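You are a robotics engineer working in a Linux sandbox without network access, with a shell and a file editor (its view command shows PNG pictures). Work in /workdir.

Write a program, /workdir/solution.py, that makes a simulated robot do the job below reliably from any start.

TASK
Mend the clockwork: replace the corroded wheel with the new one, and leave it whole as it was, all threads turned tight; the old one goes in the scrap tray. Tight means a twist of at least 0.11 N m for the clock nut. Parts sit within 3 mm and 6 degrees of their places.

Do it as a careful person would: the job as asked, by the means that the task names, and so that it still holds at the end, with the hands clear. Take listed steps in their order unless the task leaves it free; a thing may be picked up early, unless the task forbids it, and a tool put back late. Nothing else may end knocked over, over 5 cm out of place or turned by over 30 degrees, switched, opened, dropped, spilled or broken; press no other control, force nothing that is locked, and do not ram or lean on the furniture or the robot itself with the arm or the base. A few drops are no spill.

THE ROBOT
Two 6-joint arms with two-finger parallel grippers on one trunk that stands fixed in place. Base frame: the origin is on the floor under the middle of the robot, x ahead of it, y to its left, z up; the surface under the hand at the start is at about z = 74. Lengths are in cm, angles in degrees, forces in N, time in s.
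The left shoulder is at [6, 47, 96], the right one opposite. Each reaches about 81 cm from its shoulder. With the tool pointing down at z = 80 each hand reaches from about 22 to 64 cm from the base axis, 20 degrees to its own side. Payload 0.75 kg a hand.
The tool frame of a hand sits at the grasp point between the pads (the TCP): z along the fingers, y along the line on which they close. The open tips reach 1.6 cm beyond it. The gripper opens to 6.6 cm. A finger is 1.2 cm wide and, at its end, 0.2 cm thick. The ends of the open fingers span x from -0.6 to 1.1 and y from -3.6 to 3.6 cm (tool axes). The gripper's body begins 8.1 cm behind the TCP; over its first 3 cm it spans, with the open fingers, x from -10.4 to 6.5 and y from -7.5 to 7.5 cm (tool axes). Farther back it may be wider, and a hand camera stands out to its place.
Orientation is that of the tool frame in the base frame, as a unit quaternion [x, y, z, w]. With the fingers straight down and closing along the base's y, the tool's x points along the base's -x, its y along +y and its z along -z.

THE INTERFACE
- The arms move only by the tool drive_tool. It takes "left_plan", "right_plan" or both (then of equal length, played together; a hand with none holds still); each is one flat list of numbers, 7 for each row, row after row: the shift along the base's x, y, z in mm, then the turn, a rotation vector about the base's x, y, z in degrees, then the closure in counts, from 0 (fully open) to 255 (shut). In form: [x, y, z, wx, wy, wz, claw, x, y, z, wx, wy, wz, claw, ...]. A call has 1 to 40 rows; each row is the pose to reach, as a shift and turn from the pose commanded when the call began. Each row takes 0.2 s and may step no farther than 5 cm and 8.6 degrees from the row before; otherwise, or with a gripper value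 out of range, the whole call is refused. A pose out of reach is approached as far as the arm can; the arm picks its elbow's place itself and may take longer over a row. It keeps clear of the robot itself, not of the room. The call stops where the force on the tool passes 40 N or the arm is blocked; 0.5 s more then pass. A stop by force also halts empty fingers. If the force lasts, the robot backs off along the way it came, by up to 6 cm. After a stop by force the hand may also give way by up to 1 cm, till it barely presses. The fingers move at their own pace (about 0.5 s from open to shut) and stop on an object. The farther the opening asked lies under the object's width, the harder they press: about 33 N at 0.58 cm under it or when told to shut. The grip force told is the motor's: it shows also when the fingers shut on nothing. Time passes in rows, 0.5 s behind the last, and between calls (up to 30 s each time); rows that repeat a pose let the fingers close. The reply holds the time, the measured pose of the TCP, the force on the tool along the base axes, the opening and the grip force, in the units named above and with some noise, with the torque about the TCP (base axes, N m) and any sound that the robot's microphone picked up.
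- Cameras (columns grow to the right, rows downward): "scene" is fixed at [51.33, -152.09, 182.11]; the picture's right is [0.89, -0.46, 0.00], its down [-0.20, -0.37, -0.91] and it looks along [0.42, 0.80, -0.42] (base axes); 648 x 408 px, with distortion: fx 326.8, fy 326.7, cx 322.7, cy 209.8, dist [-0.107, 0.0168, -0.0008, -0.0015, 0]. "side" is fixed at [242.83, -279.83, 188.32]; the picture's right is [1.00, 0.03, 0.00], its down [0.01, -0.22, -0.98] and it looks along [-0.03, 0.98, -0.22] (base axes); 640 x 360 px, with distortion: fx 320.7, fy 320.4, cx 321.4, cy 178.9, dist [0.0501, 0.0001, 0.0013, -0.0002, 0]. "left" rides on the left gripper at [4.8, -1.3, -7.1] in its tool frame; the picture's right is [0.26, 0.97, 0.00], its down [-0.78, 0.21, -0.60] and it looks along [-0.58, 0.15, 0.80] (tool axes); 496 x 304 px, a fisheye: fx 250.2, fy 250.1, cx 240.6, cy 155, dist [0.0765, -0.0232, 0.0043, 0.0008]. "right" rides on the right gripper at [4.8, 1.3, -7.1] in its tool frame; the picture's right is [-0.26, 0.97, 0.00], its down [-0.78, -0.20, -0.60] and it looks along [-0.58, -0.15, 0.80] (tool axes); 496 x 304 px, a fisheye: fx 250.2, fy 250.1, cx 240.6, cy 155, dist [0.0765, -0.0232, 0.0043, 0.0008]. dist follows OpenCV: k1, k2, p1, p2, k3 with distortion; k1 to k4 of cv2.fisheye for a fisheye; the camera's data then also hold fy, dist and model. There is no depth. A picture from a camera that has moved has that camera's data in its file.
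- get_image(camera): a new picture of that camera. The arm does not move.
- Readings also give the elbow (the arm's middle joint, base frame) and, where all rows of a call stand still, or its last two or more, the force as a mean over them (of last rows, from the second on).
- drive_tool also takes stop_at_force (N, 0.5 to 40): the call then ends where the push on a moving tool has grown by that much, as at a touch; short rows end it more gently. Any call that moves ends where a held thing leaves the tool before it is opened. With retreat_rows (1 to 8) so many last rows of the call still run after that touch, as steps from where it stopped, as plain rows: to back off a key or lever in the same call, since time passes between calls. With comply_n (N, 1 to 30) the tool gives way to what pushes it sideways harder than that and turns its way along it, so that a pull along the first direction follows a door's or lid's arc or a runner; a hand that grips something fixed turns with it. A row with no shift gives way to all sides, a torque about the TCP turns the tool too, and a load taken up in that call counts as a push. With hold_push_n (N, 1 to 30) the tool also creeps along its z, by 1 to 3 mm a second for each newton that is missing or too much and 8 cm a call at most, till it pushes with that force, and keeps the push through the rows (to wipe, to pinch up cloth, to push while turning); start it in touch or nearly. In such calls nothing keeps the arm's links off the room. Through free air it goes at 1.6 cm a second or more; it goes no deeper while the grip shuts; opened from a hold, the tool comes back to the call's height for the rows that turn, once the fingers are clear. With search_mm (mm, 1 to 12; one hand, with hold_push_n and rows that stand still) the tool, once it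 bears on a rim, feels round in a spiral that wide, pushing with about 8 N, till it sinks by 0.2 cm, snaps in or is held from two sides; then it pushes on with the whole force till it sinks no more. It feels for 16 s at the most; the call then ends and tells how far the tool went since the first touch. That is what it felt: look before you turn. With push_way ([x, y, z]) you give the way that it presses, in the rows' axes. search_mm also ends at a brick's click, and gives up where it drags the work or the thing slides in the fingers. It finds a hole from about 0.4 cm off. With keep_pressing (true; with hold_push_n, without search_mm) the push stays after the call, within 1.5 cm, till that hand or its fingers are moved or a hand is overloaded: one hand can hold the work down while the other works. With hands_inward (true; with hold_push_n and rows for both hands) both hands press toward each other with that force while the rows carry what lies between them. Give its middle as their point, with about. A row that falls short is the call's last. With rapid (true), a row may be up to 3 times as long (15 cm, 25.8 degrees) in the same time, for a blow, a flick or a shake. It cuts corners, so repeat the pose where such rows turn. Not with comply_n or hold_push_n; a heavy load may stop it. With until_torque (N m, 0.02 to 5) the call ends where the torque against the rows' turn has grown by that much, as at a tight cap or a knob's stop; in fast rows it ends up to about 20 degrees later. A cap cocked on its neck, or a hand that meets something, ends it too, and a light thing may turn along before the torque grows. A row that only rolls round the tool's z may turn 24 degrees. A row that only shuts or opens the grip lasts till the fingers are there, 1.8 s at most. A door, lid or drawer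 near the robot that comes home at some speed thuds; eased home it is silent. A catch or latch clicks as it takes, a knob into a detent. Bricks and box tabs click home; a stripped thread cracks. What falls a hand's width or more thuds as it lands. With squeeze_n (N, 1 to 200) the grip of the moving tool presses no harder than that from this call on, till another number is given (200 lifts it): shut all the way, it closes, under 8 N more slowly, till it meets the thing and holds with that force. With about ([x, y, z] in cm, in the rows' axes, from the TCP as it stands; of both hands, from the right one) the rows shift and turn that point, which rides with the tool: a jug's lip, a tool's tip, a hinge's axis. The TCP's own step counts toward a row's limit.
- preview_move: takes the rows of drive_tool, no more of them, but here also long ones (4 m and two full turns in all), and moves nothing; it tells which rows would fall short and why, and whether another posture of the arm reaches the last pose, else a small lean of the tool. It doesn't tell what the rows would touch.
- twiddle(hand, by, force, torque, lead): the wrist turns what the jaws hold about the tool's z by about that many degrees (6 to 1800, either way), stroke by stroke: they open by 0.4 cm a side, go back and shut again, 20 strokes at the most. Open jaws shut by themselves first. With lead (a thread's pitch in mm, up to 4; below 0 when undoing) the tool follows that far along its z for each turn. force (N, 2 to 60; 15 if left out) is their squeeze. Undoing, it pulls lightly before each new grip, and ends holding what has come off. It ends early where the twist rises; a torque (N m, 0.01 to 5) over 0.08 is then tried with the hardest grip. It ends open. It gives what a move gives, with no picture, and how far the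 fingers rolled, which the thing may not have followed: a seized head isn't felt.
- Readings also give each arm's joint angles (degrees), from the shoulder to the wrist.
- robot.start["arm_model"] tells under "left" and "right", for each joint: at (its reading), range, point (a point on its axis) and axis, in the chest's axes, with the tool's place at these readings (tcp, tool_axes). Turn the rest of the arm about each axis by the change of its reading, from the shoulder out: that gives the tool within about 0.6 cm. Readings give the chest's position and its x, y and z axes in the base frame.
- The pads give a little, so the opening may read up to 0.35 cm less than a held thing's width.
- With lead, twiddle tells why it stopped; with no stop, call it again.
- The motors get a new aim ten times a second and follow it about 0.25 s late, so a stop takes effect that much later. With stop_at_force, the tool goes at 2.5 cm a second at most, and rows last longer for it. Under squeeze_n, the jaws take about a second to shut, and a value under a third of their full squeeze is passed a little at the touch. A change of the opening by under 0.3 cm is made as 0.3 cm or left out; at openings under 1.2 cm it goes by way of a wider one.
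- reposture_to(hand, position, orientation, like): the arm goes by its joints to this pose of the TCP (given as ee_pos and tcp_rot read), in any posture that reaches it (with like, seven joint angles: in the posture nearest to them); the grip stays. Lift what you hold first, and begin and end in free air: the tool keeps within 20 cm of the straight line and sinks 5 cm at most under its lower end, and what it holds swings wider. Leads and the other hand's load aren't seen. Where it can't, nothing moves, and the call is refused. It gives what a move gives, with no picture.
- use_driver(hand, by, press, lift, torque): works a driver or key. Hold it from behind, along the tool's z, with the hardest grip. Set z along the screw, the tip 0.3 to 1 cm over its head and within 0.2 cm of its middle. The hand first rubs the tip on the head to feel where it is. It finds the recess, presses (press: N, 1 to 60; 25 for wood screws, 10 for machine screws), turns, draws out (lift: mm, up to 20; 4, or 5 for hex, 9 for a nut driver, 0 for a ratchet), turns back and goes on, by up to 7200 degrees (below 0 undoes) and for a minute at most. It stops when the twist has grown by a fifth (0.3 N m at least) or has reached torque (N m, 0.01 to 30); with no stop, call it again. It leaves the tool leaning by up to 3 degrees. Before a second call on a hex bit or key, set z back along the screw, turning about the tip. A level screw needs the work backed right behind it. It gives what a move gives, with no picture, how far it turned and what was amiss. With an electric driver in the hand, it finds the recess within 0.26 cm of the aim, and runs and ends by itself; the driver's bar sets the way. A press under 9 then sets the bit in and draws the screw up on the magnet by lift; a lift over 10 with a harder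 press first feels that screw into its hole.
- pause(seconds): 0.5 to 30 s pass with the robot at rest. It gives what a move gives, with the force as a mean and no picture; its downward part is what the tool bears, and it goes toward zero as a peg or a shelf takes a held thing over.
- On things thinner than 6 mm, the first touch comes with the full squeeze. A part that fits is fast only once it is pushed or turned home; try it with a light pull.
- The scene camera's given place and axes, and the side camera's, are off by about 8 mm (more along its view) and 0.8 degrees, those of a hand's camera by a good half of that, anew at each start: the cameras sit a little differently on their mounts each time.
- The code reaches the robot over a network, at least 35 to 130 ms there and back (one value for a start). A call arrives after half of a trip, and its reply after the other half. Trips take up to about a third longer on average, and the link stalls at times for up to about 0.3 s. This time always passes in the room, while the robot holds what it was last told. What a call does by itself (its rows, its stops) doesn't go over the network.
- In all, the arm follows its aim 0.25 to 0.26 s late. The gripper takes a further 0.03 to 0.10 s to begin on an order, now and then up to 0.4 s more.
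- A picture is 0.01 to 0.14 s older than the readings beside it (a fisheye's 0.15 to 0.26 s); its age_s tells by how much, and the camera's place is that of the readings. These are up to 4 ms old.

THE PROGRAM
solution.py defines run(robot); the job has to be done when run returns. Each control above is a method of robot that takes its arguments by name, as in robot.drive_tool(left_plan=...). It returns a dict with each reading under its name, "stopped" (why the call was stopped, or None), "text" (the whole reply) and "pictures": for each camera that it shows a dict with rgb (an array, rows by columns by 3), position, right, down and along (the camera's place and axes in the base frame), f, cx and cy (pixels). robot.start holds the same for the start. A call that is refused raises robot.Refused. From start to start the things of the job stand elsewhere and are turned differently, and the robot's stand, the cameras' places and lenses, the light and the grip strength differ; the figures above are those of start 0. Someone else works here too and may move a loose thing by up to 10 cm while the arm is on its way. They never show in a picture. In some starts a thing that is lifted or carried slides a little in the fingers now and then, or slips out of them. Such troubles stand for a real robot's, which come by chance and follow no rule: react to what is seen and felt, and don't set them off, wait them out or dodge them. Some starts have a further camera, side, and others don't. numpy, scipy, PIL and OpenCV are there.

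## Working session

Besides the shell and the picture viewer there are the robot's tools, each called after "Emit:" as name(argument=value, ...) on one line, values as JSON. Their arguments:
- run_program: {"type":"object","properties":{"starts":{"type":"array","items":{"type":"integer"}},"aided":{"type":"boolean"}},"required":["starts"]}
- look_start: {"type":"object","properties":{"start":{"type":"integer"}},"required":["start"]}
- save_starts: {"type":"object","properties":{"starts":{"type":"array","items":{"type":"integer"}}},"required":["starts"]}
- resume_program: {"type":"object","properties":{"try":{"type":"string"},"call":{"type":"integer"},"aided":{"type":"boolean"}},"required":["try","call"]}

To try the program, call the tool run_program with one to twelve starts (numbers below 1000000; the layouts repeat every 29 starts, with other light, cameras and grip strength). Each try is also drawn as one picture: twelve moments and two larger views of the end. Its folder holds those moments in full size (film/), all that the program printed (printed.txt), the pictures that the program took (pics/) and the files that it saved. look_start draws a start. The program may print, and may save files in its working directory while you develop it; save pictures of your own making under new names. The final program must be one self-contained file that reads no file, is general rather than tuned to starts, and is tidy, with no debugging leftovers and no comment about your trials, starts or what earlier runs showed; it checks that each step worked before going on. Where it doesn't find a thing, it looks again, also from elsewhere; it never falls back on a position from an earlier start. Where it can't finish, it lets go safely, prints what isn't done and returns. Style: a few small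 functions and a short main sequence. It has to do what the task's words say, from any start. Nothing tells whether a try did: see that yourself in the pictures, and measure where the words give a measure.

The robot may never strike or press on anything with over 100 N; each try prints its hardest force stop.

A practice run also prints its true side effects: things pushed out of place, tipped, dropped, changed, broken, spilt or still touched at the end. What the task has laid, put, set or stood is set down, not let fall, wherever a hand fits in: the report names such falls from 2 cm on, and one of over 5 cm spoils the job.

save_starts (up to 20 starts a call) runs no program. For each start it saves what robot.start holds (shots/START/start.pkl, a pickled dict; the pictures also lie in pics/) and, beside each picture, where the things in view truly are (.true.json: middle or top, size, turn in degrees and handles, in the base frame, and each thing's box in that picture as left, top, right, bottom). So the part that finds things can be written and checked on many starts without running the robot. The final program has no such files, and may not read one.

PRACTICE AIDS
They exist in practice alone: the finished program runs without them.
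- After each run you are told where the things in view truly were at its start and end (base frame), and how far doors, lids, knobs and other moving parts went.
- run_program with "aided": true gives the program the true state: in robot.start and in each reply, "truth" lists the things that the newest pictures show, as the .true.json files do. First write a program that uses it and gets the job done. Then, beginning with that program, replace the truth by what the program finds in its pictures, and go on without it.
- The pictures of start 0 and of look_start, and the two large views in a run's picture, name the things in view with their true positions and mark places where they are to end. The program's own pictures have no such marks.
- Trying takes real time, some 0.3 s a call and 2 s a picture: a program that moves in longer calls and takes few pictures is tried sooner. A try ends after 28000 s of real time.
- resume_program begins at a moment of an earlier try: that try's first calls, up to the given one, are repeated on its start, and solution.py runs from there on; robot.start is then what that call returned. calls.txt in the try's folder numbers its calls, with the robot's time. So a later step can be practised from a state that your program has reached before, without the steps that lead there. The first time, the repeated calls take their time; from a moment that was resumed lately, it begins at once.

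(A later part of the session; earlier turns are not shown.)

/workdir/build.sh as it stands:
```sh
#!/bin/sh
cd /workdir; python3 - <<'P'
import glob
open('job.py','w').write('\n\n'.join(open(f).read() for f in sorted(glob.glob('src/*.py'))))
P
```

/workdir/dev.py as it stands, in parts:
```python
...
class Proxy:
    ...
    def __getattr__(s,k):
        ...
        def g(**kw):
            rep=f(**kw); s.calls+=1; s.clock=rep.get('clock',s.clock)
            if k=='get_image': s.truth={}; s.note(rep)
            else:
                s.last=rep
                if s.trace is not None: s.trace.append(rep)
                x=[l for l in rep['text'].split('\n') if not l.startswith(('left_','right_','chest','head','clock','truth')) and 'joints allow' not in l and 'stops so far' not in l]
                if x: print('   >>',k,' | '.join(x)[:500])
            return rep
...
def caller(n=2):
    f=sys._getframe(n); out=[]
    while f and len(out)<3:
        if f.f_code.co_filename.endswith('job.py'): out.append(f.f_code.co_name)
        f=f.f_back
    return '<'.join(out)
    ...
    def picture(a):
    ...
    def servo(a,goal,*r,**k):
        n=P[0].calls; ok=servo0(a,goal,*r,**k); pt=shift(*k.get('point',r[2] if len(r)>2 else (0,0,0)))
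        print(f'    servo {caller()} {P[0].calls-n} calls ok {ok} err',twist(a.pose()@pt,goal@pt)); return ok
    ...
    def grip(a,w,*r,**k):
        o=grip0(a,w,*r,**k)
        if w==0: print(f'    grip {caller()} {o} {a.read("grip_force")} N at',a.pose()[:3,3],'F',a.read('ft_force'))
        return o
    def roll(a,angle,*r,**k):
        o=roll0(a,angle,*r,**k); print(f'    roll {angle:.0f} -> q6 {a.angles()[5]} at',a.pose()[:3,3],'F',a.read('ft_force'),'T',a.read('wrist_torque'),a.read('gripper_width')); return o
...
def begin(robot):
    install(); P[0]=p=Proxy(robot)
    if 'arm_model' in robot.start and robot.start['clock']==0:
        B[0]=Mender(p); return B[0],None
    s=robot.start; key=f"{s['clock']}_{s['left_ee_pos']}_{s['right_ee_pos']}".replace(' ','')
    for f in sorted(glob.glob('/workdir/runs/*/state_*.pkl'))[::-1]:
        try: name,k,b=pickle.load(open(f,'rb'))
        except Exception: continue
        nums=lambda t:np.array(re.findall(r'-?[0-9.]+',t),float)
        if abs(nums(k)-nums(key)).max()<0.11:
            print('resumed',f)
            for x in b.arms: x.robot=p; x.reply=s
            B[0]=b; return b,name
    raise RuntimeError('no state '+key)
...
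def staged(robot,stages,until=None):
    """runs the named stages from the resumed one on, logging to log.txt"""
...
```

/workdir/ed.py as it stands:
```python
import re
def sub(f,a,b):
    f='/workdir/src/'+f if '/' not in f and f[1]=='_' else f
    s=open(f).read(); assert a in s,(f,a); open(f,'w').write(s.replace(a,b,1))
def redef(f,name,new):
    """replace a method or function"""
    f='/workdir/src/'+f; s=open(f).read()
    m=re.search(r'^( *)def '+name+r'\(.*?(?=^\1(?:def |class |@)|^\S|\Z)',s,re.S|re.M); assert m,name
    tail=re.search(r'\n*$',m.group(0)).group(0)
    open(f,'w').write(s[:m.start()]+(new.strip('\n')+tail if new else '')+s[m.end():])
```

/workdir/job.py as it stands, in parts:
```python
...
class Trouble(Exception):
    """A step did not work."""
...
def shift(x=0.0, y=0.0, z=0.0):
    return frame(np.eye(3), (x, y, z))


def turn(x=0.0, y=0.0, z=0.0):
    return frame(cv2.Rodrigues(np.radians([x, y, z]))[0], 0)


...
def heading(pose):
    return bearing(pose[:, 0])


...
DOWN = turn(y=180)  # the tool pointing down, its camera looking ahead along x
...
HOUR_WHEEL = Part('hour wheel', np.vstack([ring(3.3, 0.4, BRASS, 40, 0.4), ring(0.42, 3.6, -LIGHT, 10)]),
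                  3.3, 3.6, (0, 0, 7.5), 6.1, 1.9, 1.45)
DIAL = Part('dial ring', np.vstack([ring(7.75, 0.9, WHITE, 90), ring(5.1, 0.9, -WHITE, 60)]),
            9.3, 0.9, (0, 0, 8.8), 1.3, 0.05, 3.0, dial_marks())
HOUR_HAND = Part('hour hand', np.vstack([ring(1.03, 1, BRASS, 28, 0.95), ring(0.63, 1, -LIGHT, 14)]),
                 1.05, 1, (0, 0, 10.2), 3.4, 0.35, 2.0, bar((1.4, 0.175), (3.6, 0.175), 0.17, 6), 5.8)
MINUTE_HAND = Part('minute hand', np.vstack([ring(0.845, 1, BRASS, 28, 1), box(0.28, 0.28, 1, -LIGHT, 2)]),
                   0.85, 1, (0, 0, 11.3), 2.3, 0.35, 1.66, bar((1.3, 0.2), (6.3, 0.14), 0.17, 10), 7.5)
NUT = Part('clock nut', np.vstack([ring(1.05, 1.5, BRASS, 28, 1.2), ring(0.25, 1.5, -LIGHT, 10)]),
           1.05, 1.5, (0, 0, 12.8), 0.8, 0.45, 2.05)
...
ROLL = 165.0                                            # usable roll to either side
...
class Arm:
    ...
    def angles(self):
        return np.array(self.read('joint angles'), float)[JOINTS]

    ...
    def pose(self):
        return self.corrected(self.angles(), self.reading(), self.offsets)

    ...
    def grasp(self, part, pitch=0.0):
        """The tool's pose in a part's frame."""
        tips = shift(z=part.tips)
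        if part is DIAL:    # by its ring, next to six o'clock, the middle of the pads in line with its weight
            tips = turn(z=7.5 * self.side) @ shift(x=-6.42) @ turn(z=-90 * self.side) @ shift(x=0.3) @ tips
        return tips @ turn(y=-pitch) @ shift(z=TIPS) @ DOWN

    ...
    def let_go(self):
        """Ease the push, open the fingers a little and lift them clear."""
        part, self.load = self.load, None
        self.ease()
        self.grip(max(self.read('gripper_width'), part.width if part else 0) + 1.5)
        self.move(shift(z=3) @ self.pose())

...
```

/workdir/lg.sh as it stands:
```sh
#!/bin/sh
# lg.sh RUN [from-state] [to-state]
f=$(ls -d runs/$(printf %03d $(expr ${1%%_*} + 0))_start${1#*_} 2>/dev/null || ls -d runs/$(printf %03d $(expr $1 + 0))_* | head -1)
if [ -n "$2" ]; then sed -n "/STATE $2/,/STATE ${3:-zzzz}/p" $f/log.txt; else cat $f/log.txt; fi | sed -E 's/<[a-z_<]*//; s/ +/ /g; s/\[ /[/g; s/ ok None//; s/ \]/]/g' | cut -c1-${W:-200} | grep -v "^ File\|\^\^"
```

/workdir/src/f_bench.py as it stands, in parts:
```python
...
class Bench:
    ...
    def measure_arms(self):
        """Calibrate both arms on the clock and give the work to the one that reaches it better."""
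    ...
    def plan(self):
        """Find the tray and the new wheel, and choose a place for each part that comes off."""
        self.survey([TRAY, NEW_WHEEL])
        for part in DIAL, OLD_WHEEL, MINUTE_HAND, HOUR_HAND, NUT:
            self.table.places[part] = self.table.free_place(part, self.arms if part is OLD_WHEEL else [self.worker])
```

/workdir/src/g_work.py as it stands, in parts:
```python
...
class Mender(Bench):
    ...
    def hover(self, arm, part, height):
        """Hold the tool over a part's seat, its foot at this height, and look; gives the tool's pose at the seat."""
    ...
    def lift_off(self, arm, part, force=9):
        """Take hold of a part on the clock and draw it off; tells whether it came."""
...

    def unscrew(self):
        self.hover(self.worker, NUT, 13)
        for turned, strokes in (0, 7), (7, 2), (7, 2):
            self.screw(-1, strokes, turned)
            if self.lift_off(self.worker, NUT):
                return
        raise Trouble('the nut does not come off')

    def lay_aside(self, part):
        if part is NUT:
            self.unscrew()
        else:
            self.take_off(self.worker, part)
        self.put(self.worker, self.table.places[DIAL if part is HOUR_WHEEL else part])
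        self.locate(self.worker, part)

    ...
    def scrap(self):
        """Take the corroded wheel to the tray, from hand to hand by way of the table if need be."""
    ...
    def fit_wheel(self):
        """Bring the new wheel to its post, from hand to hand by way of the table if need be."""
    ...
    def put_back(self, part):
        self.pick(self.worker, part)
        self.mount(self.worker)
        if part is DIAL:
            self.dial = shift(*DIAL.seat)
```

```bash
cd /workdir && W=260 ./lg.sh 36 | grep -v "search see_load"
```

```text
resumed /workdir/runs/035_start3/state_off_hour_wheel.pkl
 truth clock movement [43.0, -9.1, 80.8] yaw -18 tilt 0 z [74.0, 87.6]
 truth hour wheel [32.9, -43.4, 75.8] yaw -51 tilt 0 z [74.0, 77.6]
 truth new wheel [37.1, 14.3, 74.9] yaw 53 tilt 0 z [74.0, 75.7]
 truth dial ring [32.9, -44.1, 74.4] yaw -74 tilt 0 z [74.0, 74.9]
 truth minute hand [35.6, -28.3, 74.5] yaw 34 tilt 0 z [74.0, 75.0]
 truth hour hand [47.9, -48.3, 74.5] yaw -1 tilt 0 z [74.0, 75.0]
 truth clock nut [29.8, -26.3, 74.7] yaw 104 tilt 0 z [74.0, 75.5]
 truth corroded wheel [41.1, -5.4, 81.7] yaw -18 tilt 0 z [80.8, 82.5]
 truth scrap tray [52.0, -36.0, 75.2] yaw 0 tilt 0 z [74.0, 76.4]
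 [0] fit see_clock share 0.99 at [43.09 -8.62 73.91] yaw -17.9 tilt 0.0 moved [-0.12 0.04 -0.09 -0.02 0.02 -0.2]
 servo lift_off 2 calls err [-0.02 -0.02 -0.05 0.18 -0.51 -0.28]
 slide lift_off 4 calls left 0.02 err [-0.62 0.41 -0.02 0.05 -0.27 0.85] z/F 0.00/0 -0.27/0 -0.46/1 -0.67/1
 grip grab 1.26 22.8 N at [41.57 -5.51 82.91] F [0.2, 0.5, 2.2]
 slide lift_off 16 calls left -0.02 err [-0.17 -0.2 -0.02 1. -0.96 -0.41] z/F 0.00/-1 0.11/-1 0.57/-2 0.62/-2 0.65/-2 0.71/-3 0.95/-4 1.10/-3 1.26/-4 1.39/-3 1.52/-3 1.84/-3 2.14/-3 2.23/-3 2.41/-3 2.69/-3
 truth corroded wheel [41.8, -17.6, 93.5] yaw 257 tilt 1 z [92.6, 94.4]
 [1] fit settle share 0.87 at [41.99 -17.19 92.75] yaw 34.6 tilt 0.5 moved [-0.09 -0.04 0.29 -0.07 -0.58 0.41]
 [1] search sight score 1.00 at [52.34 -35.58 73.97] yaw 90
 [1] fit settle share 0.62 at [52.35 -35.59 73.93] yaw 89.7 tilt 0.0 moved [0.01 -0.02 -0.04 0.02 0.02 -0.49]
 slide put 7 calls left 0.77 err [-0.22 -0.01 -0.77 -0.23 1.47 0.16] z/F 0.00/0 -0.29/0 -0.56/0 -0.76/1 -0.78/3 -0.82/7 -0.83/7
 truth corroded wheel [52.4, -35.8, 75.3] yaw 263 tilt 0 z [74.4, 76.1]
 [2] search sight score 1.00 at [52.6 -35.34 74.33] yaw 45
 [2] fit settle share 0.86 at [52.69 -35.45 74.46] yaw 45.1 tilt 0.0 moved [0.09 -0.11 0.14 0. -0. 0.06]
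 [3] search sight score 0.99 at [52.35 -35.59 73.93] yaw 90
 [3] fit settle share 0.67 at [52.36 -35.56 73.88] yaw 90.4 tilt 0.0 moved [0. 0.04 -0.05 0.01 0.02 0.63]
=== STATE scrap t=487.4 calls 52
 [4] search sight score 1.00 at [37.53 14.21 74.03] yaw -45
 [4] fit settle share 0.88 at [37.36 14.38 74.09] yaw -45.0 tilt 0.0 moved [-0.17 0.17 0.06 0.01 0.01 0.01]
 servo pick 1 calls err [0.11 -0.08 0.1 -0.57 -0.35 -0.06]
 slide pick 4 calls left 0.01 err [0. 0.05 -0.01 0.31 0.53 -0.17] z/F 0.00/2 -0.25/1 -0.39/3 -0.69/2
 grip grab 1.44 22.6 N at [37.19 14.48 76.41] F [0.6, -0.2, 4.1]
 truth new wheel [37.1, 14.4, 78.9] yaw 54 tilt 1 z [78.0, 79.8]
 [5] fit settle share 0.78 at [37.28 14.58 78.17] yaw -45.4 tilt 1.3 moved [-0.07 0.04 0.07 0.35 0.05 -0.28]
 servo aim 0 calls err [-0.08 0.03 -0.08 2.54 2.12 -0.08]
 truth new wheel [40.9, -5.1, 89.6] yaw 36 tilt 4 z [88.6, 90.7]
 [6] fit settle share 0.78 at [41.24 -4.89 89.01] yaw -62.7 tilt 3.0 moved [-0.02 0.09 0.01 0.15 0.23 0.16]
 [6] fit see_clock share 0.97 at [43.34 -8.86 73.95] yaw -17.9 tilt 0.0 moved [0.24 -0.25 -0.05 0.01 -0. 0.]
 servo aim 2 calls err [0. 0.01 0.1 0.46 0.14 0.17]
 truth new wheel [41.1, -5.4, 84.0] yaw 36 tilt 1 z [83.1, 85.0]
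 [7] fit settle share 0.78 at [41.42 -5.13 83.35] yaw -63.2 tilt 0.4 moved [-0. 0.08 0.01 0.13 -0.02 -0.06]
 [7] fit see_clock share 0.79 at [43.42 -8.94 73.96] yaw -18.0 tilt 0.1 moved [0.09 -0.08 -0.04 0.05 0.05 -0.11]
 servo aim 2 calls err [0.05 0.04 -0.18 0.54 0.2 -0.45]
 slide mount 9 calls left 2.09 err [-0.15 0.41 -2.09 1.43 0.66 0.58] z/F 0.00/-1 -0.34/1 -0.47/-1 -0.51/1 -0.57/-2 -0.69/5 -0.69/4 -0.75/5 -0.88/7
 truth new wheel [41.3, -5.7, 83.3] yaw 40 tilt 17 z [81.5, 85.2]
 [8] fit settle share 0.22 at [41.71 -5.78 82.61] yaw -63.5 tilt 1.6 moved [0.04 -0.01 0.05 -0.07 -0.06 0.07]
 [8] fit see_clock share 0.74 at [43.38 -8.96 73.98] yaw -18.0 tilt 0.1 moved [-0.04 -0.02 -0.02 0.04 0.06 0.]
GAPS [0.43 -0.01 1.76] [0.43 -0.01 1.76] [0.43 -0.01 1.76]
 slide mount 14 calls left 0.01 err [-0.23 0.02 0.01 0.63 0.17 -0.02] z/F 0.00/1 0.00/0 -0.05/0 0.04/-4 0.39/-2 0.39/-1 -0.07/0 0.02/-1 0.22/-2 0.31/0 0.78/-1 0.79/0 1.10/0 1.27/-0
 truth new wheel [41.5, -5.5, 84.3] yaw 40 tilt 1 z [83.4, 85.3]
 [9] fit settle share 0.84 at [41.76 -5.25 83.53] yaw -63.1 tilt 0.5 moved [0.02 0.04 0.08 0.15 -0.06 -0.12]
 [9] fit see_clock share 0.69 at [43.37 -8.92 74.15] yaw -18.1 tilt 0.1 moved [-0.01 0.04 0.15 0.03 0.06 -0.02]
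 servo aim 8 calls err [-0.08 -0.01 0.09 -0.26 0.06 0.75]
 truth new wheel [41.2, -5.4, 84.2] yaw 39 tilt 1 z [83.3, 85.1]
 [10] fit settle share 0.89 at [41.56 -5.18 83.57] yaw -63.7 tilt 0.2 moved [0. 0.08 0.01 -0.3 -0.16 0.06]
 [10] fit see_clock share 0.84 at [43.37 -8.91 73.96] yaw -18.2 tilt 0.1 moved [-0. 0.01 -0.04 0.05 0.05 -0.11]
 servo aim 1 calls err [0. -0.03 0.15 -0. 0.12 0.57]
 slide mount 13 calls left 0.47 err [0.02 0.02 -0.47 1.39 1.3 0.83] z/F 0.00/-1 0.01/-2 -0.01/2 -0.02/4 -0.39/-1 -0.22/-1 -1.76/-1 -1.81/-0 -1.81/2 -1.81/4 -1.81/4 -1.84/7 -1.85/8
 truth new wheel [41.1, -5.4, 81.7] yaw 39 tilt 0 z [80.8, 82.5]
 [11] fit settle share 0.70 at [41.44 -5.12 81.] yaw -63.1 tilt 1.5 moved [-0.06 -0.07 0.05 2.61 2.06 0.95]
 [11] fit see_clock share 0.76 at [43.4 -8.95 74.] yaw -18.0 tilt 0.1 moved [0.03 -0.04 -0. 0.04 0.03 0.12]
GAPS [-0.11 -0.02 0.2] [-0.11 -0.02 0.2] [-0.11 -0.02 0.2]
=== STATE wheel t=555.3 calls 130
 [12] search sight score 1.00 at [33.28 -43.27 74.11] yaw 15
 [12] fit settle share 0.91 at [33.26 -43.06 74.14] yaw 15.0 tilt 0.0 moved [-0.02 0.21 0.02 -0. 0.01 0.01]
 servo pick 1 calls err [0.09 0.02 -0.03 0.44 -0.17 -0.2]
 slide pick 5 calls left 0.01 err [-0.13 -0.02 -0.01 0.54 -0.51 -0.06] z/F 0.00/1 -0.23/2 -0.51/2 -0.76/2 -0.81/-0
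 grip grab 1.44 22.7 N at [33.42 -43.1 77.64] F [-1.6, 0.4, -0.1]
 truth hour wheel [32.9, -43.4, 80.1] yaw -50 tilt 1 z [78.2, 82.0]
 [13] fit settle share 0.91 at [33.3 -43.06 78.32] yaw 15.6 tilt 0.8 moved [0. 0.01 -0.06 0.17 0.93 -0.02]
 servo aim 0 calls err [-0.1 -0.02 0.06 0.08 0.04 -0.43]
 truth hour wheel [43.3, -9.4, 90.9] yaw -20 tilt 1 z [89.0, 92.7]
 [14] fit settle share 0.71 at [43.6 -8.95 88.86] yaw 45.7 tilt 0.4 moved [-0. 0.06 -0.07 0.16 -0.32 -0.24]
 [14] fit see_clock share 0.99 at [43.22 -8.64 73.99] yaw -17.9 tilt 0.0 moved [-0.18 0.32 -0.01 -0. 0.02 0.18]
 servo aim 1 calls err [0.06 0.03 -0.09 -0.28 0.15 -0.04]
 truth hour wheel [42.8, -9.1, 90.5] yaw -20 tilt 1 z [88.6, 92.3]
 [15] fit settle share 0.76 at [43.17 -8.66 88.46] yaw 45.9 tilt 0.5 moved [-0.09 -0.05 -0.03 -0.47 -0.36 0.03]
 [15] fit see_clock share 0.97 at [43.13 -8.54 73.99] yaw -18.1 tilt 0.0 moved [-0.09 0.09 -0.01 0. 0.03 -0.2]
 servo aim 4 calls err [-0.05 -0.02 -0.02 -0.04 0.79 -0.]
 slide mount 38 calls left 0.08 err [-0.26 0.07 -0.08 -1.02 1.91 0.34] z/F 0.00/0 -0.41/-0 -0.70/-0 -0.77/-1 -0.99/-1 -1.11/-1 -1.40/-1 -1.50/-0 -1.72/-0 -1.77/-1 -2.08/-0 -2.10/-0 -2.25/0 -2.49/-0 -2.50/1 -2.77/1 -2.86/2 -3.20/1 -3.50/1 -3.71/1 -3.93/1 -4.15/
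 truth hour wheel [43.0, -9.1, 83.3] yaw -23 tilt 0 z [81.5, 85.1]
 [16] fit settle share 0.65 at [43.25 -8.71 81.3] yaw 46.1 tilt 1.8 moved [0.02 -0.06 0.03 -0.66 0.1 0.42]
 [16] fit see_clock share 0.97 at [43.26 -8.68 73.92] yaw -17.8 tilt 0.1 moved [0.13 -0.13 -0.08 -0.02 0.07 0.23]
GAPS [-0.03 -0.01 -0.12] [-0.03 -0.01 -0.12] [-0.03 -0.01 -0.12]
=== STATE on_hour_wheel t=618.2 calls 199
 [17] search sight score 1.00 at [33.12 -43.06 74.05] yaw -73
 [17] fit settle share 1.00 at [33.12 -43.04 73.99] yaw -73.7 tilt 0.2 moved [0.01 0.02 -0.06 0.02 -0.03 -0.24]
 [17] search settle score 0.98 at [33.12 -43.04 73.99] yaw -74
 [17] fit settle share 0.97 at [33.13 -43.04 74.] yaw -73.4 tilt 0.2 moved [0. -0. 0. -0.01 -0.03 0.29]
 servo pick 1 calls err [-0.18 -0.04 -0.06 -0.13 0.16 -0.05]
 slide pick 5 calls left 0.41 err [0.21 -0. -0.41 0.19 0.2 -0.93] z/F 0.00/0 -0.22/1 -0.43/0 -0.72/2 -0.93/6
 grip grab 3.0 23.5 N at [32.45 -36.67 75.62] F [-1.9, 0.9, -0.2]
 truth dial ring [33.2, -43.9, 78.4] yaw -72 tilt 3 z [77.4, 79.3]
 [18] fit settle share 0.99 at [33.38 -42.9 77.97] yaw -73.1 tilt 2.8 moved [0.14 0.01 0.01 1.64 -2.15 1.01]
 [18] search settle score 0.85 at [33.38 -42.9 77.97] yaw -72
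 [18] fit settle share 0.93 at [33.38 -42.9 77.97] yaw -71.9 tilt 2.8 moved [-0.02 -0. -0. -0.06 -0.06 0.19]
 servo aim 0 calls err [-0.05 0.15 -0.07 0.24 -0.5 0.14]
 truth dial ring [43.8, -9.5, 89.6] yaw -18 tilt 1 z [89.0, 90.1]
 [19] fit settle share 0.97 at [43.32 -8.82 88.97] yaw -18.0 tilt 0.5 moved [0. 0. -0.01 0.17 -0.03 -0.01]
 [19] search settle score 0.84 at [43.32 -8.82 88.97] yaw -18
 [19] fit settle share 0.97 at [43.33 -8.82 88.98] yaw -17.9 tilt 0.6 moved [-0. -0.01 0.01 -0.02 0. 0.12]
 [19] fit see_clock share 0.97 at [43.14 -8.63 73.94] yaw -17.9 tilt 0.0 moved [-0.13 0.04 -0.06 -0. 0.02 -0.07]
 servo aim 1 calls err [0. -0.05 0.03 0.39 -0.22 0.2]
 truth dial ring [43.6, -9.3, 85.4] yaw -18 tilt 0 z [84.9, 85.9]
 [20] fit settle share 0.98 at [43.14 -8.59 84.8] yaw -18.1 tilt 0.5 moved [0. -0. -0. 0.03 0.02 -0.02]
 [20] search settle score 0.83 at [43.14 -8.59 84.8] yaw -18
 [20] fit settle share 0.94 at [43.14 -8.58 84.81] yaw -18.1 tilt 0.5 moved [-0. 0. 0.01 -0.02 0.04 0.04]
 [20] fit see_clock share 0.64 at [43.18 -8.54 74.] yaw -17.9 tilt 0.0 moved [0.04 0.1 0. -0. 0. 0.02]
 servo aim 3 calls err [0.03 -0.02 -0.05 0.15 0.09 0.16]
 slide mount 12 calls left 0.16 err [0.03 0.07 -0.16 -0.48 0.53 0.11] z/F 0.00/-1 -0.25/0 -0.67/-1 -0.76/-1 -1.03/-1 -1.21/0 -1.44/-0 -1.74/-1 -1.77/0 -1.79/5 -1.80/6 -1.80/10
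 truth dial ring [43.6, -9.3, 83.3] yaw -18 tilt 0 z [82.8, 83.8]
 [21] fit settle share 1.00 at [43.16 -8.59 82.67] yaw -17.9 tilt 0.5 moved [0. 0.01 -0.02 -0.51 -0.01 0.05]
 [21] search settle score 0.84 at [43.16 -8.59 82.67] yaw -18
 [21] fit settle share 0.92 at [43.16 -8.59 82.68] yaw -17.9 tilt 0.5 moved [-0. -0. 0.01 -0.07 0.04 0.08]
 [21] fit see_clock share 0.38 at [43.14 -8.72 73.99] yaw -18.0 tilt 0.0 moved [-0.04 -0.18 -0.01 -0. -0. -0.08]
GAPS [-0. -0.05 -0.04] [-0.01 -0.06 -0.16] [0. -0.06 -0.18]
=== STATE on_dial_ring t=659.0 calls 240
 truth dial ring [43.6, -9.3, 83.2] yaw -18 tilt 0 z [82.8, 83.7]
 [22] search sight score 1.00 at [46.08 -48.08 74.02] yaw -1
 [22] fit settle share 0.98 at [46.09 -47.94 74.01] yaw -1.2 tilt 0.0 moved [0. 0.14 -0.01 -0. -0. -0.]
 [22] search settle score 1.00 at [46.09 -47.94 74.01] yaw -1
 [22] fit settle share 1.00 at [46.09 -47.94 74.] yaw -1.2 tilt 0.0 moved [0. -0. -0.01 -0. -0. -0.03]
 servo pick 1 calls err [-0.03 -0.04 -0.02 -0.14 -0.19 -0.15]
 slide pick 4 calls left 0.04 err [-0. -0.03 -0.04 -0.1 -0.31 -0.11] z/F 0.00/2 -0.38/1 -0.56/1 -0.79/0
 grip grab 2.0 22.9 N at [46.08 -47.91 75.96] F [1.9, 1.1, 3.2]
 truth hour hand [48.2, -48.4, 78.7] yaw -2 tilt 1 z [78.1, 79.2]
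 [23] fit settle share 0.75 at [46.31 -48. 78.19] yaw -1.1 tilt 0.6 moved [-0.17 0.01 0.08 0.08 -0.06 0.08]
 [23] search settle score 1.00 at [46.31 -48. 78.19] yaw -4
 [23] fit settle share 0.82 at [46.3 -47.99 78.2] yaw -2.1 tilt 0.5 moved [-0.01 0. 0.02 0.1 0.13 1.51]
 servo aim 1 calls err [0.06 -0.09 -0.08 -0.13 0.3 -0.18]
 truth hour hand [45.0, -9.5, 89.7] yaw -18 tilt 0 z [89.2, 90.2]
 [24] fit settle share 0.66 at [43.14 -8.43 89.04] yaw -17.6 tilt 0.3 moved [0.03 -0.06 -0.04 0.05 0.11 0.08]
 [24] search settle score 1.00 at [43.14 -8.43 89.04] yaw -20
 [24] fit settle share 0.69 at [43.16 -8.44 89.] yaw -18.8 tilt 0.2 moved [0.02 -0.02 -0.04 0.06 0.1 0.85]
 [24] fit see_clock share 0.91 at [43.12 -8.59 73.94] yaw -17.4 tilt 0.1 moved [-0.05 -0.05 -0.06 -0.04 0.04 0.5]
 servo aim 2 calls err [-0.03 0.06 0.05 -0.3 0.04 0.06]
 truth hour hand [45.0, -9.7, 89.0] yaw -16 tilt 0 z [88.5, 89.5]
 [25] fit settle share 0.59 at [43.13 -8.66 88.34] yaw -17.3 tilt 0.8 moved [-0.1 0.06 0.05 0.22 0.63 0.18]
 [25] search settle score 1.00 at [43.13 -8.66 88.34] yaw -18
 [25] fit settle share 0.67 at [43.1 -8.65 88.37] yaw -17.0 tilt 1.5 moved [-0.01 0.01 0.03 0.26 0.72 0.79]
 [25] fit see_clock share 0.89 at [43.29 -8.75 73.91] yaw -17.8 tilt 0.0 moved [0.17 -0.16 -0.09 -0.02 0.02 -0.44]
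 servo aim 1 calls err [0.01 0.03 -0.09 -0.97 -1.19 -0.36]
 >> drive_tool heard: snap
 slide mount 21 calls left 0.30 err [0.01 0.01 -0.3 -1.86 -0.44 0.51] z/F 0.00/-1 0.00/-0 -0.14/0 -0.50/-1 -0.55/0 -0.75/0 -0.80/1 -0.96/0 -1.15/0 -1.15/2 -1.42/1 -1.68/1 -1.88/2 -2.17/1 -2.37/1 -2.62/3 -2.79/1 -3.17/2 -3.28/4 -3.29/7 -3.42/10
 truth hour hand [45.2, -9.8, 84.7] yaw -18 tilt 1 z [84.2, 85.3]
 [26] fit settle share 0.45 at [43.22 -8.71 84.24] yaw -18.3 tilt 1.6 moved [-0. -0.02 0.13 -0.25 -0.77 0.06]
 [26] search settle score 0.83 at [43.22 -8.71 84.24] yaw -18
 [26] fit settle share 0.58 at [43.2 -8.7 84.28] yaw -18.2 tilt 1.6 moved [-0.02 0. 0.04 -0.14 -0.24 -0.43]
 [26] fit see_clock share 0.91 at [43.22 -8.81 73.82] yaw -17.7 tilt 0.1 moved [-0.06 -0.06 -0.18 -0. 0.06 0.08]
GAPS [-0.06 0.09 0.25] [-0.06 0.09 0.25] [-0.06 0.09 0.25]
=== STATE on_hour_hand t=703.1 calls 287
```

```bash
cd /workdir && ls runs/036_start3 | head -20; sed -n '357,372p' runs/036_start3/calls.txt | cut -c1-400
```

```text
calls.txt
film
film.png
fits.pkl
log.txt
pics
printed.txt
snap_000.pkl
snap_001.pkl
snap_002.pkl
snap_003.pkl
snap_004.pkl
snap_005.pkl
snap_006.pkl
snap_007.pkl
snap_008.pkl
snap_009.pkl
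snap_010.pkl
snap_011.pkl
snap_012.pkl
357 434.7 s drive_tool
358 439.1 s drive_tool
359 440.2 s drive_tool
360 440.3 s get_image
361 441.5 s drive_tool
362 442.7 s drive_tool
363 443.5 s drive_tool
364 444.3 s drive_tool
365 445.1 s drive_tool
366 445.8 s drive_tool
367 446.6 s drive_tool
368 448.0 s drive_tool
369 448.8 s drive_tool
370 449.5 s drive_tool
371 450.3 s drive_tool
372 451.1 s drive_tool
```

View /workdir/runs/036_start3/film.png

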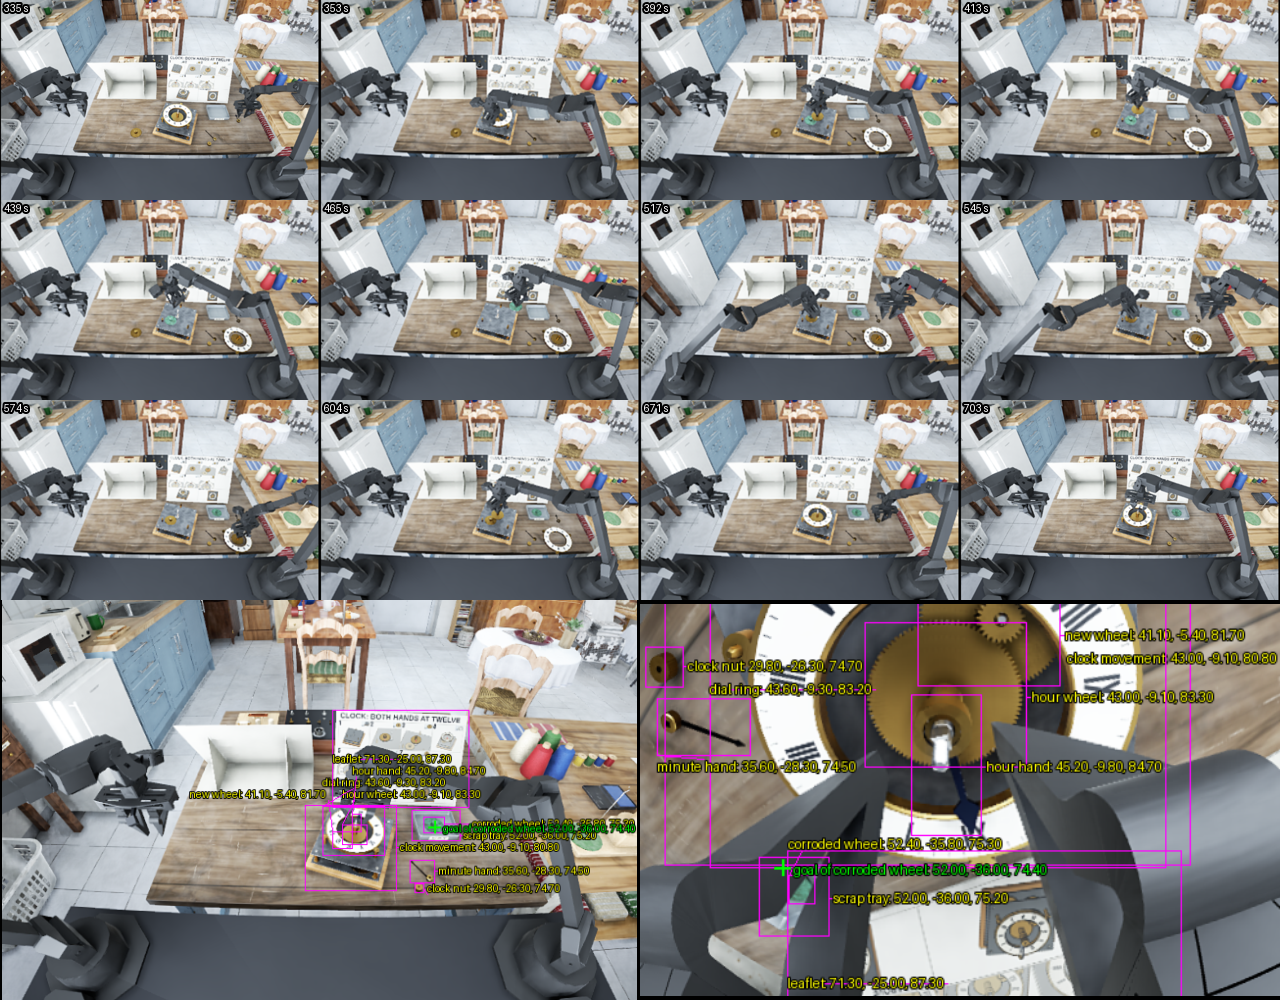

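```bash
cd /workdir && cat > e1.py <<'E'
from ed import *
sub('/workdir/dev.py',"            if k=='get_image': s.truth={}","            pickle.dump((s.calls,k,kw,caller(1),{a:b for a,b in rep.items() if a not in ('pictures','truth','arm_model')},B[0] and [x.slack.copy() for x in B[0].arms]),open('trace.pkl','ab'))\n            if k=='get_image': s.truth={}")
redef('g_work.py','screw','''
    def stroke(self, sense, turned, **options):
        """Turn the nut, which is so many strokes from tight, by one stroke of the wrist; gives the angle."""
        arm = self.worker
        arm.grip(NUT.width + 1.4)
        arm.roll(-sense * ROLL - arm.angles()[5])
        goal = self.clock @ shift(*NUT.seat) @ shift(z=-0.5 + 0.073 * turned)
        arm.servo(goal @ turn(z=heading(arm.pose() @ DOWN) - heading(goal)) @ arm.grasp(NUT), 0.1, 0.15)
        if abs(arm.grip(0) - NUT.width) > 0.4:
            raise Trouble('the fingers missed the nut')
        start = arm.angles()[5]
        arm.roll(sense * ROLL - start, rise=-sense * 0.073, **options)
        return abs(arm.angles()[5] - start)
''')
redef('g_work.py','unscrew','''
    def unscrew(self):
        self.hover(self.worker, NUT, 13)
        for strokes in range(7), (7, 7), (7, 7):
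            for turned in strokes:
                self.stroke(-1, turned)
            self.worker.grip(NUT.width + 1.4)
            if self.lift_off(self.worker, NUT):
                return
        raise Trouble('the nut does not come off')
''')
E
python3 e1.py && ./build.sh && cat > solution.py <<'E'
import sys; sys.path.insert(0,'/workdir')
from dev import *
nm=lambda p:p.name.replace(' ','_')
S=[('arms',lambda b:b.measure_arms()),('plan',lambda b:b.plan())]
S+=[('off_'+nm(p),lambda b,p=p:b.lay_aside(p)) for p in (NUT,MINUTE_HAND,HOUR_HAND,DIAL,HOUR_WHEEL)]
S+=[('scrap',lambda b:b.scrap()),('wheel',lambda b:b.fit_wheel())]
S+=[('on_'+nm(p),lambda b,p=p:b.put_back(p)) for p in (HOUR_WHEEL,DIAL,HOUR_HAND,MINUTE_HAND,NUT)]
def tight(b):
    a=b.worker
    for turned in range(7,-3,-1):
        x=b.stroke(1,max(0,turned),until_torque=0.13)
        print('STROKE',turned,x,a.reply['stopped'],list(a.reply.keys()))
        a.picture()
        if a.reply['stopped']: break
    a.robot.pause(seconds=0.5); print(a.robot.last['right_wrist_torque'])
    a.let_go(); a.picture()
S+=[('tight',tight)]
def run(robot): staged(robot,S)
E
```

```text
(no output)
```

Emit:
resume_program(try="036_start3", call=643, aided=true)

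```text
start 3: the program crashed; ended at 703 s after 0 calls; force stops 0; side effects: none; picture: runs/037_start3/film.png
truly, at the start (base frame, cm): clock movement middle [43.0, -9.1, 80.8], turned -108.0 degrees; hour wheel middle [43.0, -9.1, 83.3], turned -108.0 degrees; new wheel middle [37.1, 14.3, 74.9], turned -37.0 degrees; dial ring middle [43.6, -9.3, 83.2], turned -108.0 degrees; minute hand middle [46.1, -10.1, 85.8], turned -108.0 degrees; hour hand middle [45.2, -9.8, 84.7], turned -108.0 degrees; clock nut middle [43.0, -9.1, 87.1], turned -108.0 degrees; corroded wheel middle [41.1, -5.4, 81.7], turned -108.0 degrees; scrap tray top [52.0, -36.0, 74.4], turned -90.0 degrees; scrap tray middle [52.0, -36.0, 75.2], turned -90.0 degrees
truly, at the end (base frame, cm): clock movement middle [43.0, -9.1, 80.8], turned -108.0 degrees; hour wheel middle [43.0, -9.1, 83.3], turned -113.0 degrees; new wheel middle [41.1, -5.3, 81.7], turned -51.0 degrees; dial ring middle [43.7, -9.3, 83.2], turned -108.0 degrees; minute hand middle [35.6, -28.3, 74.5], turned -56.0 degrees; hour hand middle [45.3, -9.5, 84.8], turned -98.0 degrees; clock nut middle [29.8, -26.3, 74.7], turned 14.0 degrees; corroded wheel middle [52.3, -35.8, 75.3], turned 179.0 degrees; scrap tray top [52.0, -36.0, 74.4], turned -90.0 degrees; scrap tray middle [52.0, -36.0, 75.2], turned -90.0 degrees; leaflet middle [71.3, -25.0, 87.3], turned -92.0 degrees
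truly, parts that move: wool winder cone turns from 0 (shut) to 360 (open) degrees: 0 at the start, 0 to 0 on the way, 0 at the end
Traceback (most recent call last):
  File "solution.py", line 18, in run
    def run(robot): staged(robot,S)
                    ~~~~~~^^^^^^^^^
  File "/workdir/dev.py", line 107, in staged
    b,name=begin(robot); names=[n for n,_ in stages]; done=name; err=''
           ~~~~~^^^^^^^
  File "/workdir/dev.py", line 91, in begin
    raise RuntimeError('no state '+key)
RuntimeError: no state 702.9_[27.75,35.08,101.74]_[43.27,-9.22,88.37]
```

```bash
cd /workdir && sed -i 's/if abs(nums(k)-nums(key)).max()<0.11:/if abs(nums(k)-nums(key)).max()<0.9:/' dev.py
```

```text
(no output)
```

Emit:
resume_program(try="036_start3", call=643, aided=true)

```text
start 3: the program ran to its end; ended at 875 s after 128 calls; force stops 0; side effects: none; picture: runs/038_start3/film.png
truly, at the start (base frame, cm): clock movement middle [43.0, -9.1, 80.8], turned -108.0 degrees; hour wheel middle [43.0, -9.1, 83.3], turned -108.0 degrees; new wheel middle [37.1, 14.3, 74.9], turned -37.0 degrees; dial ring middle [43.6, -9.3, 83.2], turned -108.0 degrees; minute hand middle [46.1, -10.1, 85.8], turned -108.0 degrees; hour hand middle [45.2, -9.8, 84.7], turned -108.0 degrees; clock nut middle [43.0, -9.1, 87.1], turned -108.0 degrees; corroded wheel middle [41.1, -5.4, 81.7], turned -108.0 degrees; scrap tray top [52.0, -36.0, 74.4], turned -90.0 degrees; scrap tray middle [52.0, -36.0, 75.2], turned -90.0 degrees
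truly, at the end (base frame, cm): clock movement middle [43.0, -9.1, 80.8], turned -108.0 degrees; hour wheel middle [43.0, -9.1, 83.3], turned -113.0 degrees; new wheel middle [41.1, -5.3, 81.7], turned -51.0 degrees; dial ring middle [43.7, -9.3, 83.2], turned -108.0 degrees; minute hand middle [46.0, -10.5, 85.8], turned -116.0 degrees; hour hand middle [45.3, -9.6, 84.8], turned -101.0 degrees; clock nut middle [43.0, -9.1, 87.1], turned -24.0 degrees; corroded wheel middle [52.3, -35.8, 75.3], turned 179.0 degrees; scrap tray top [52.0, -36.0, 74.4], turned -90.0 degrees; scrap tray middle [52.0, -36.0, 75.2], turned -90.0 degrees; leaflet middle [71.3, -25.0, 87.3], turned -92.0 degrees
done tight  calls 128 pics 18 real 281
```

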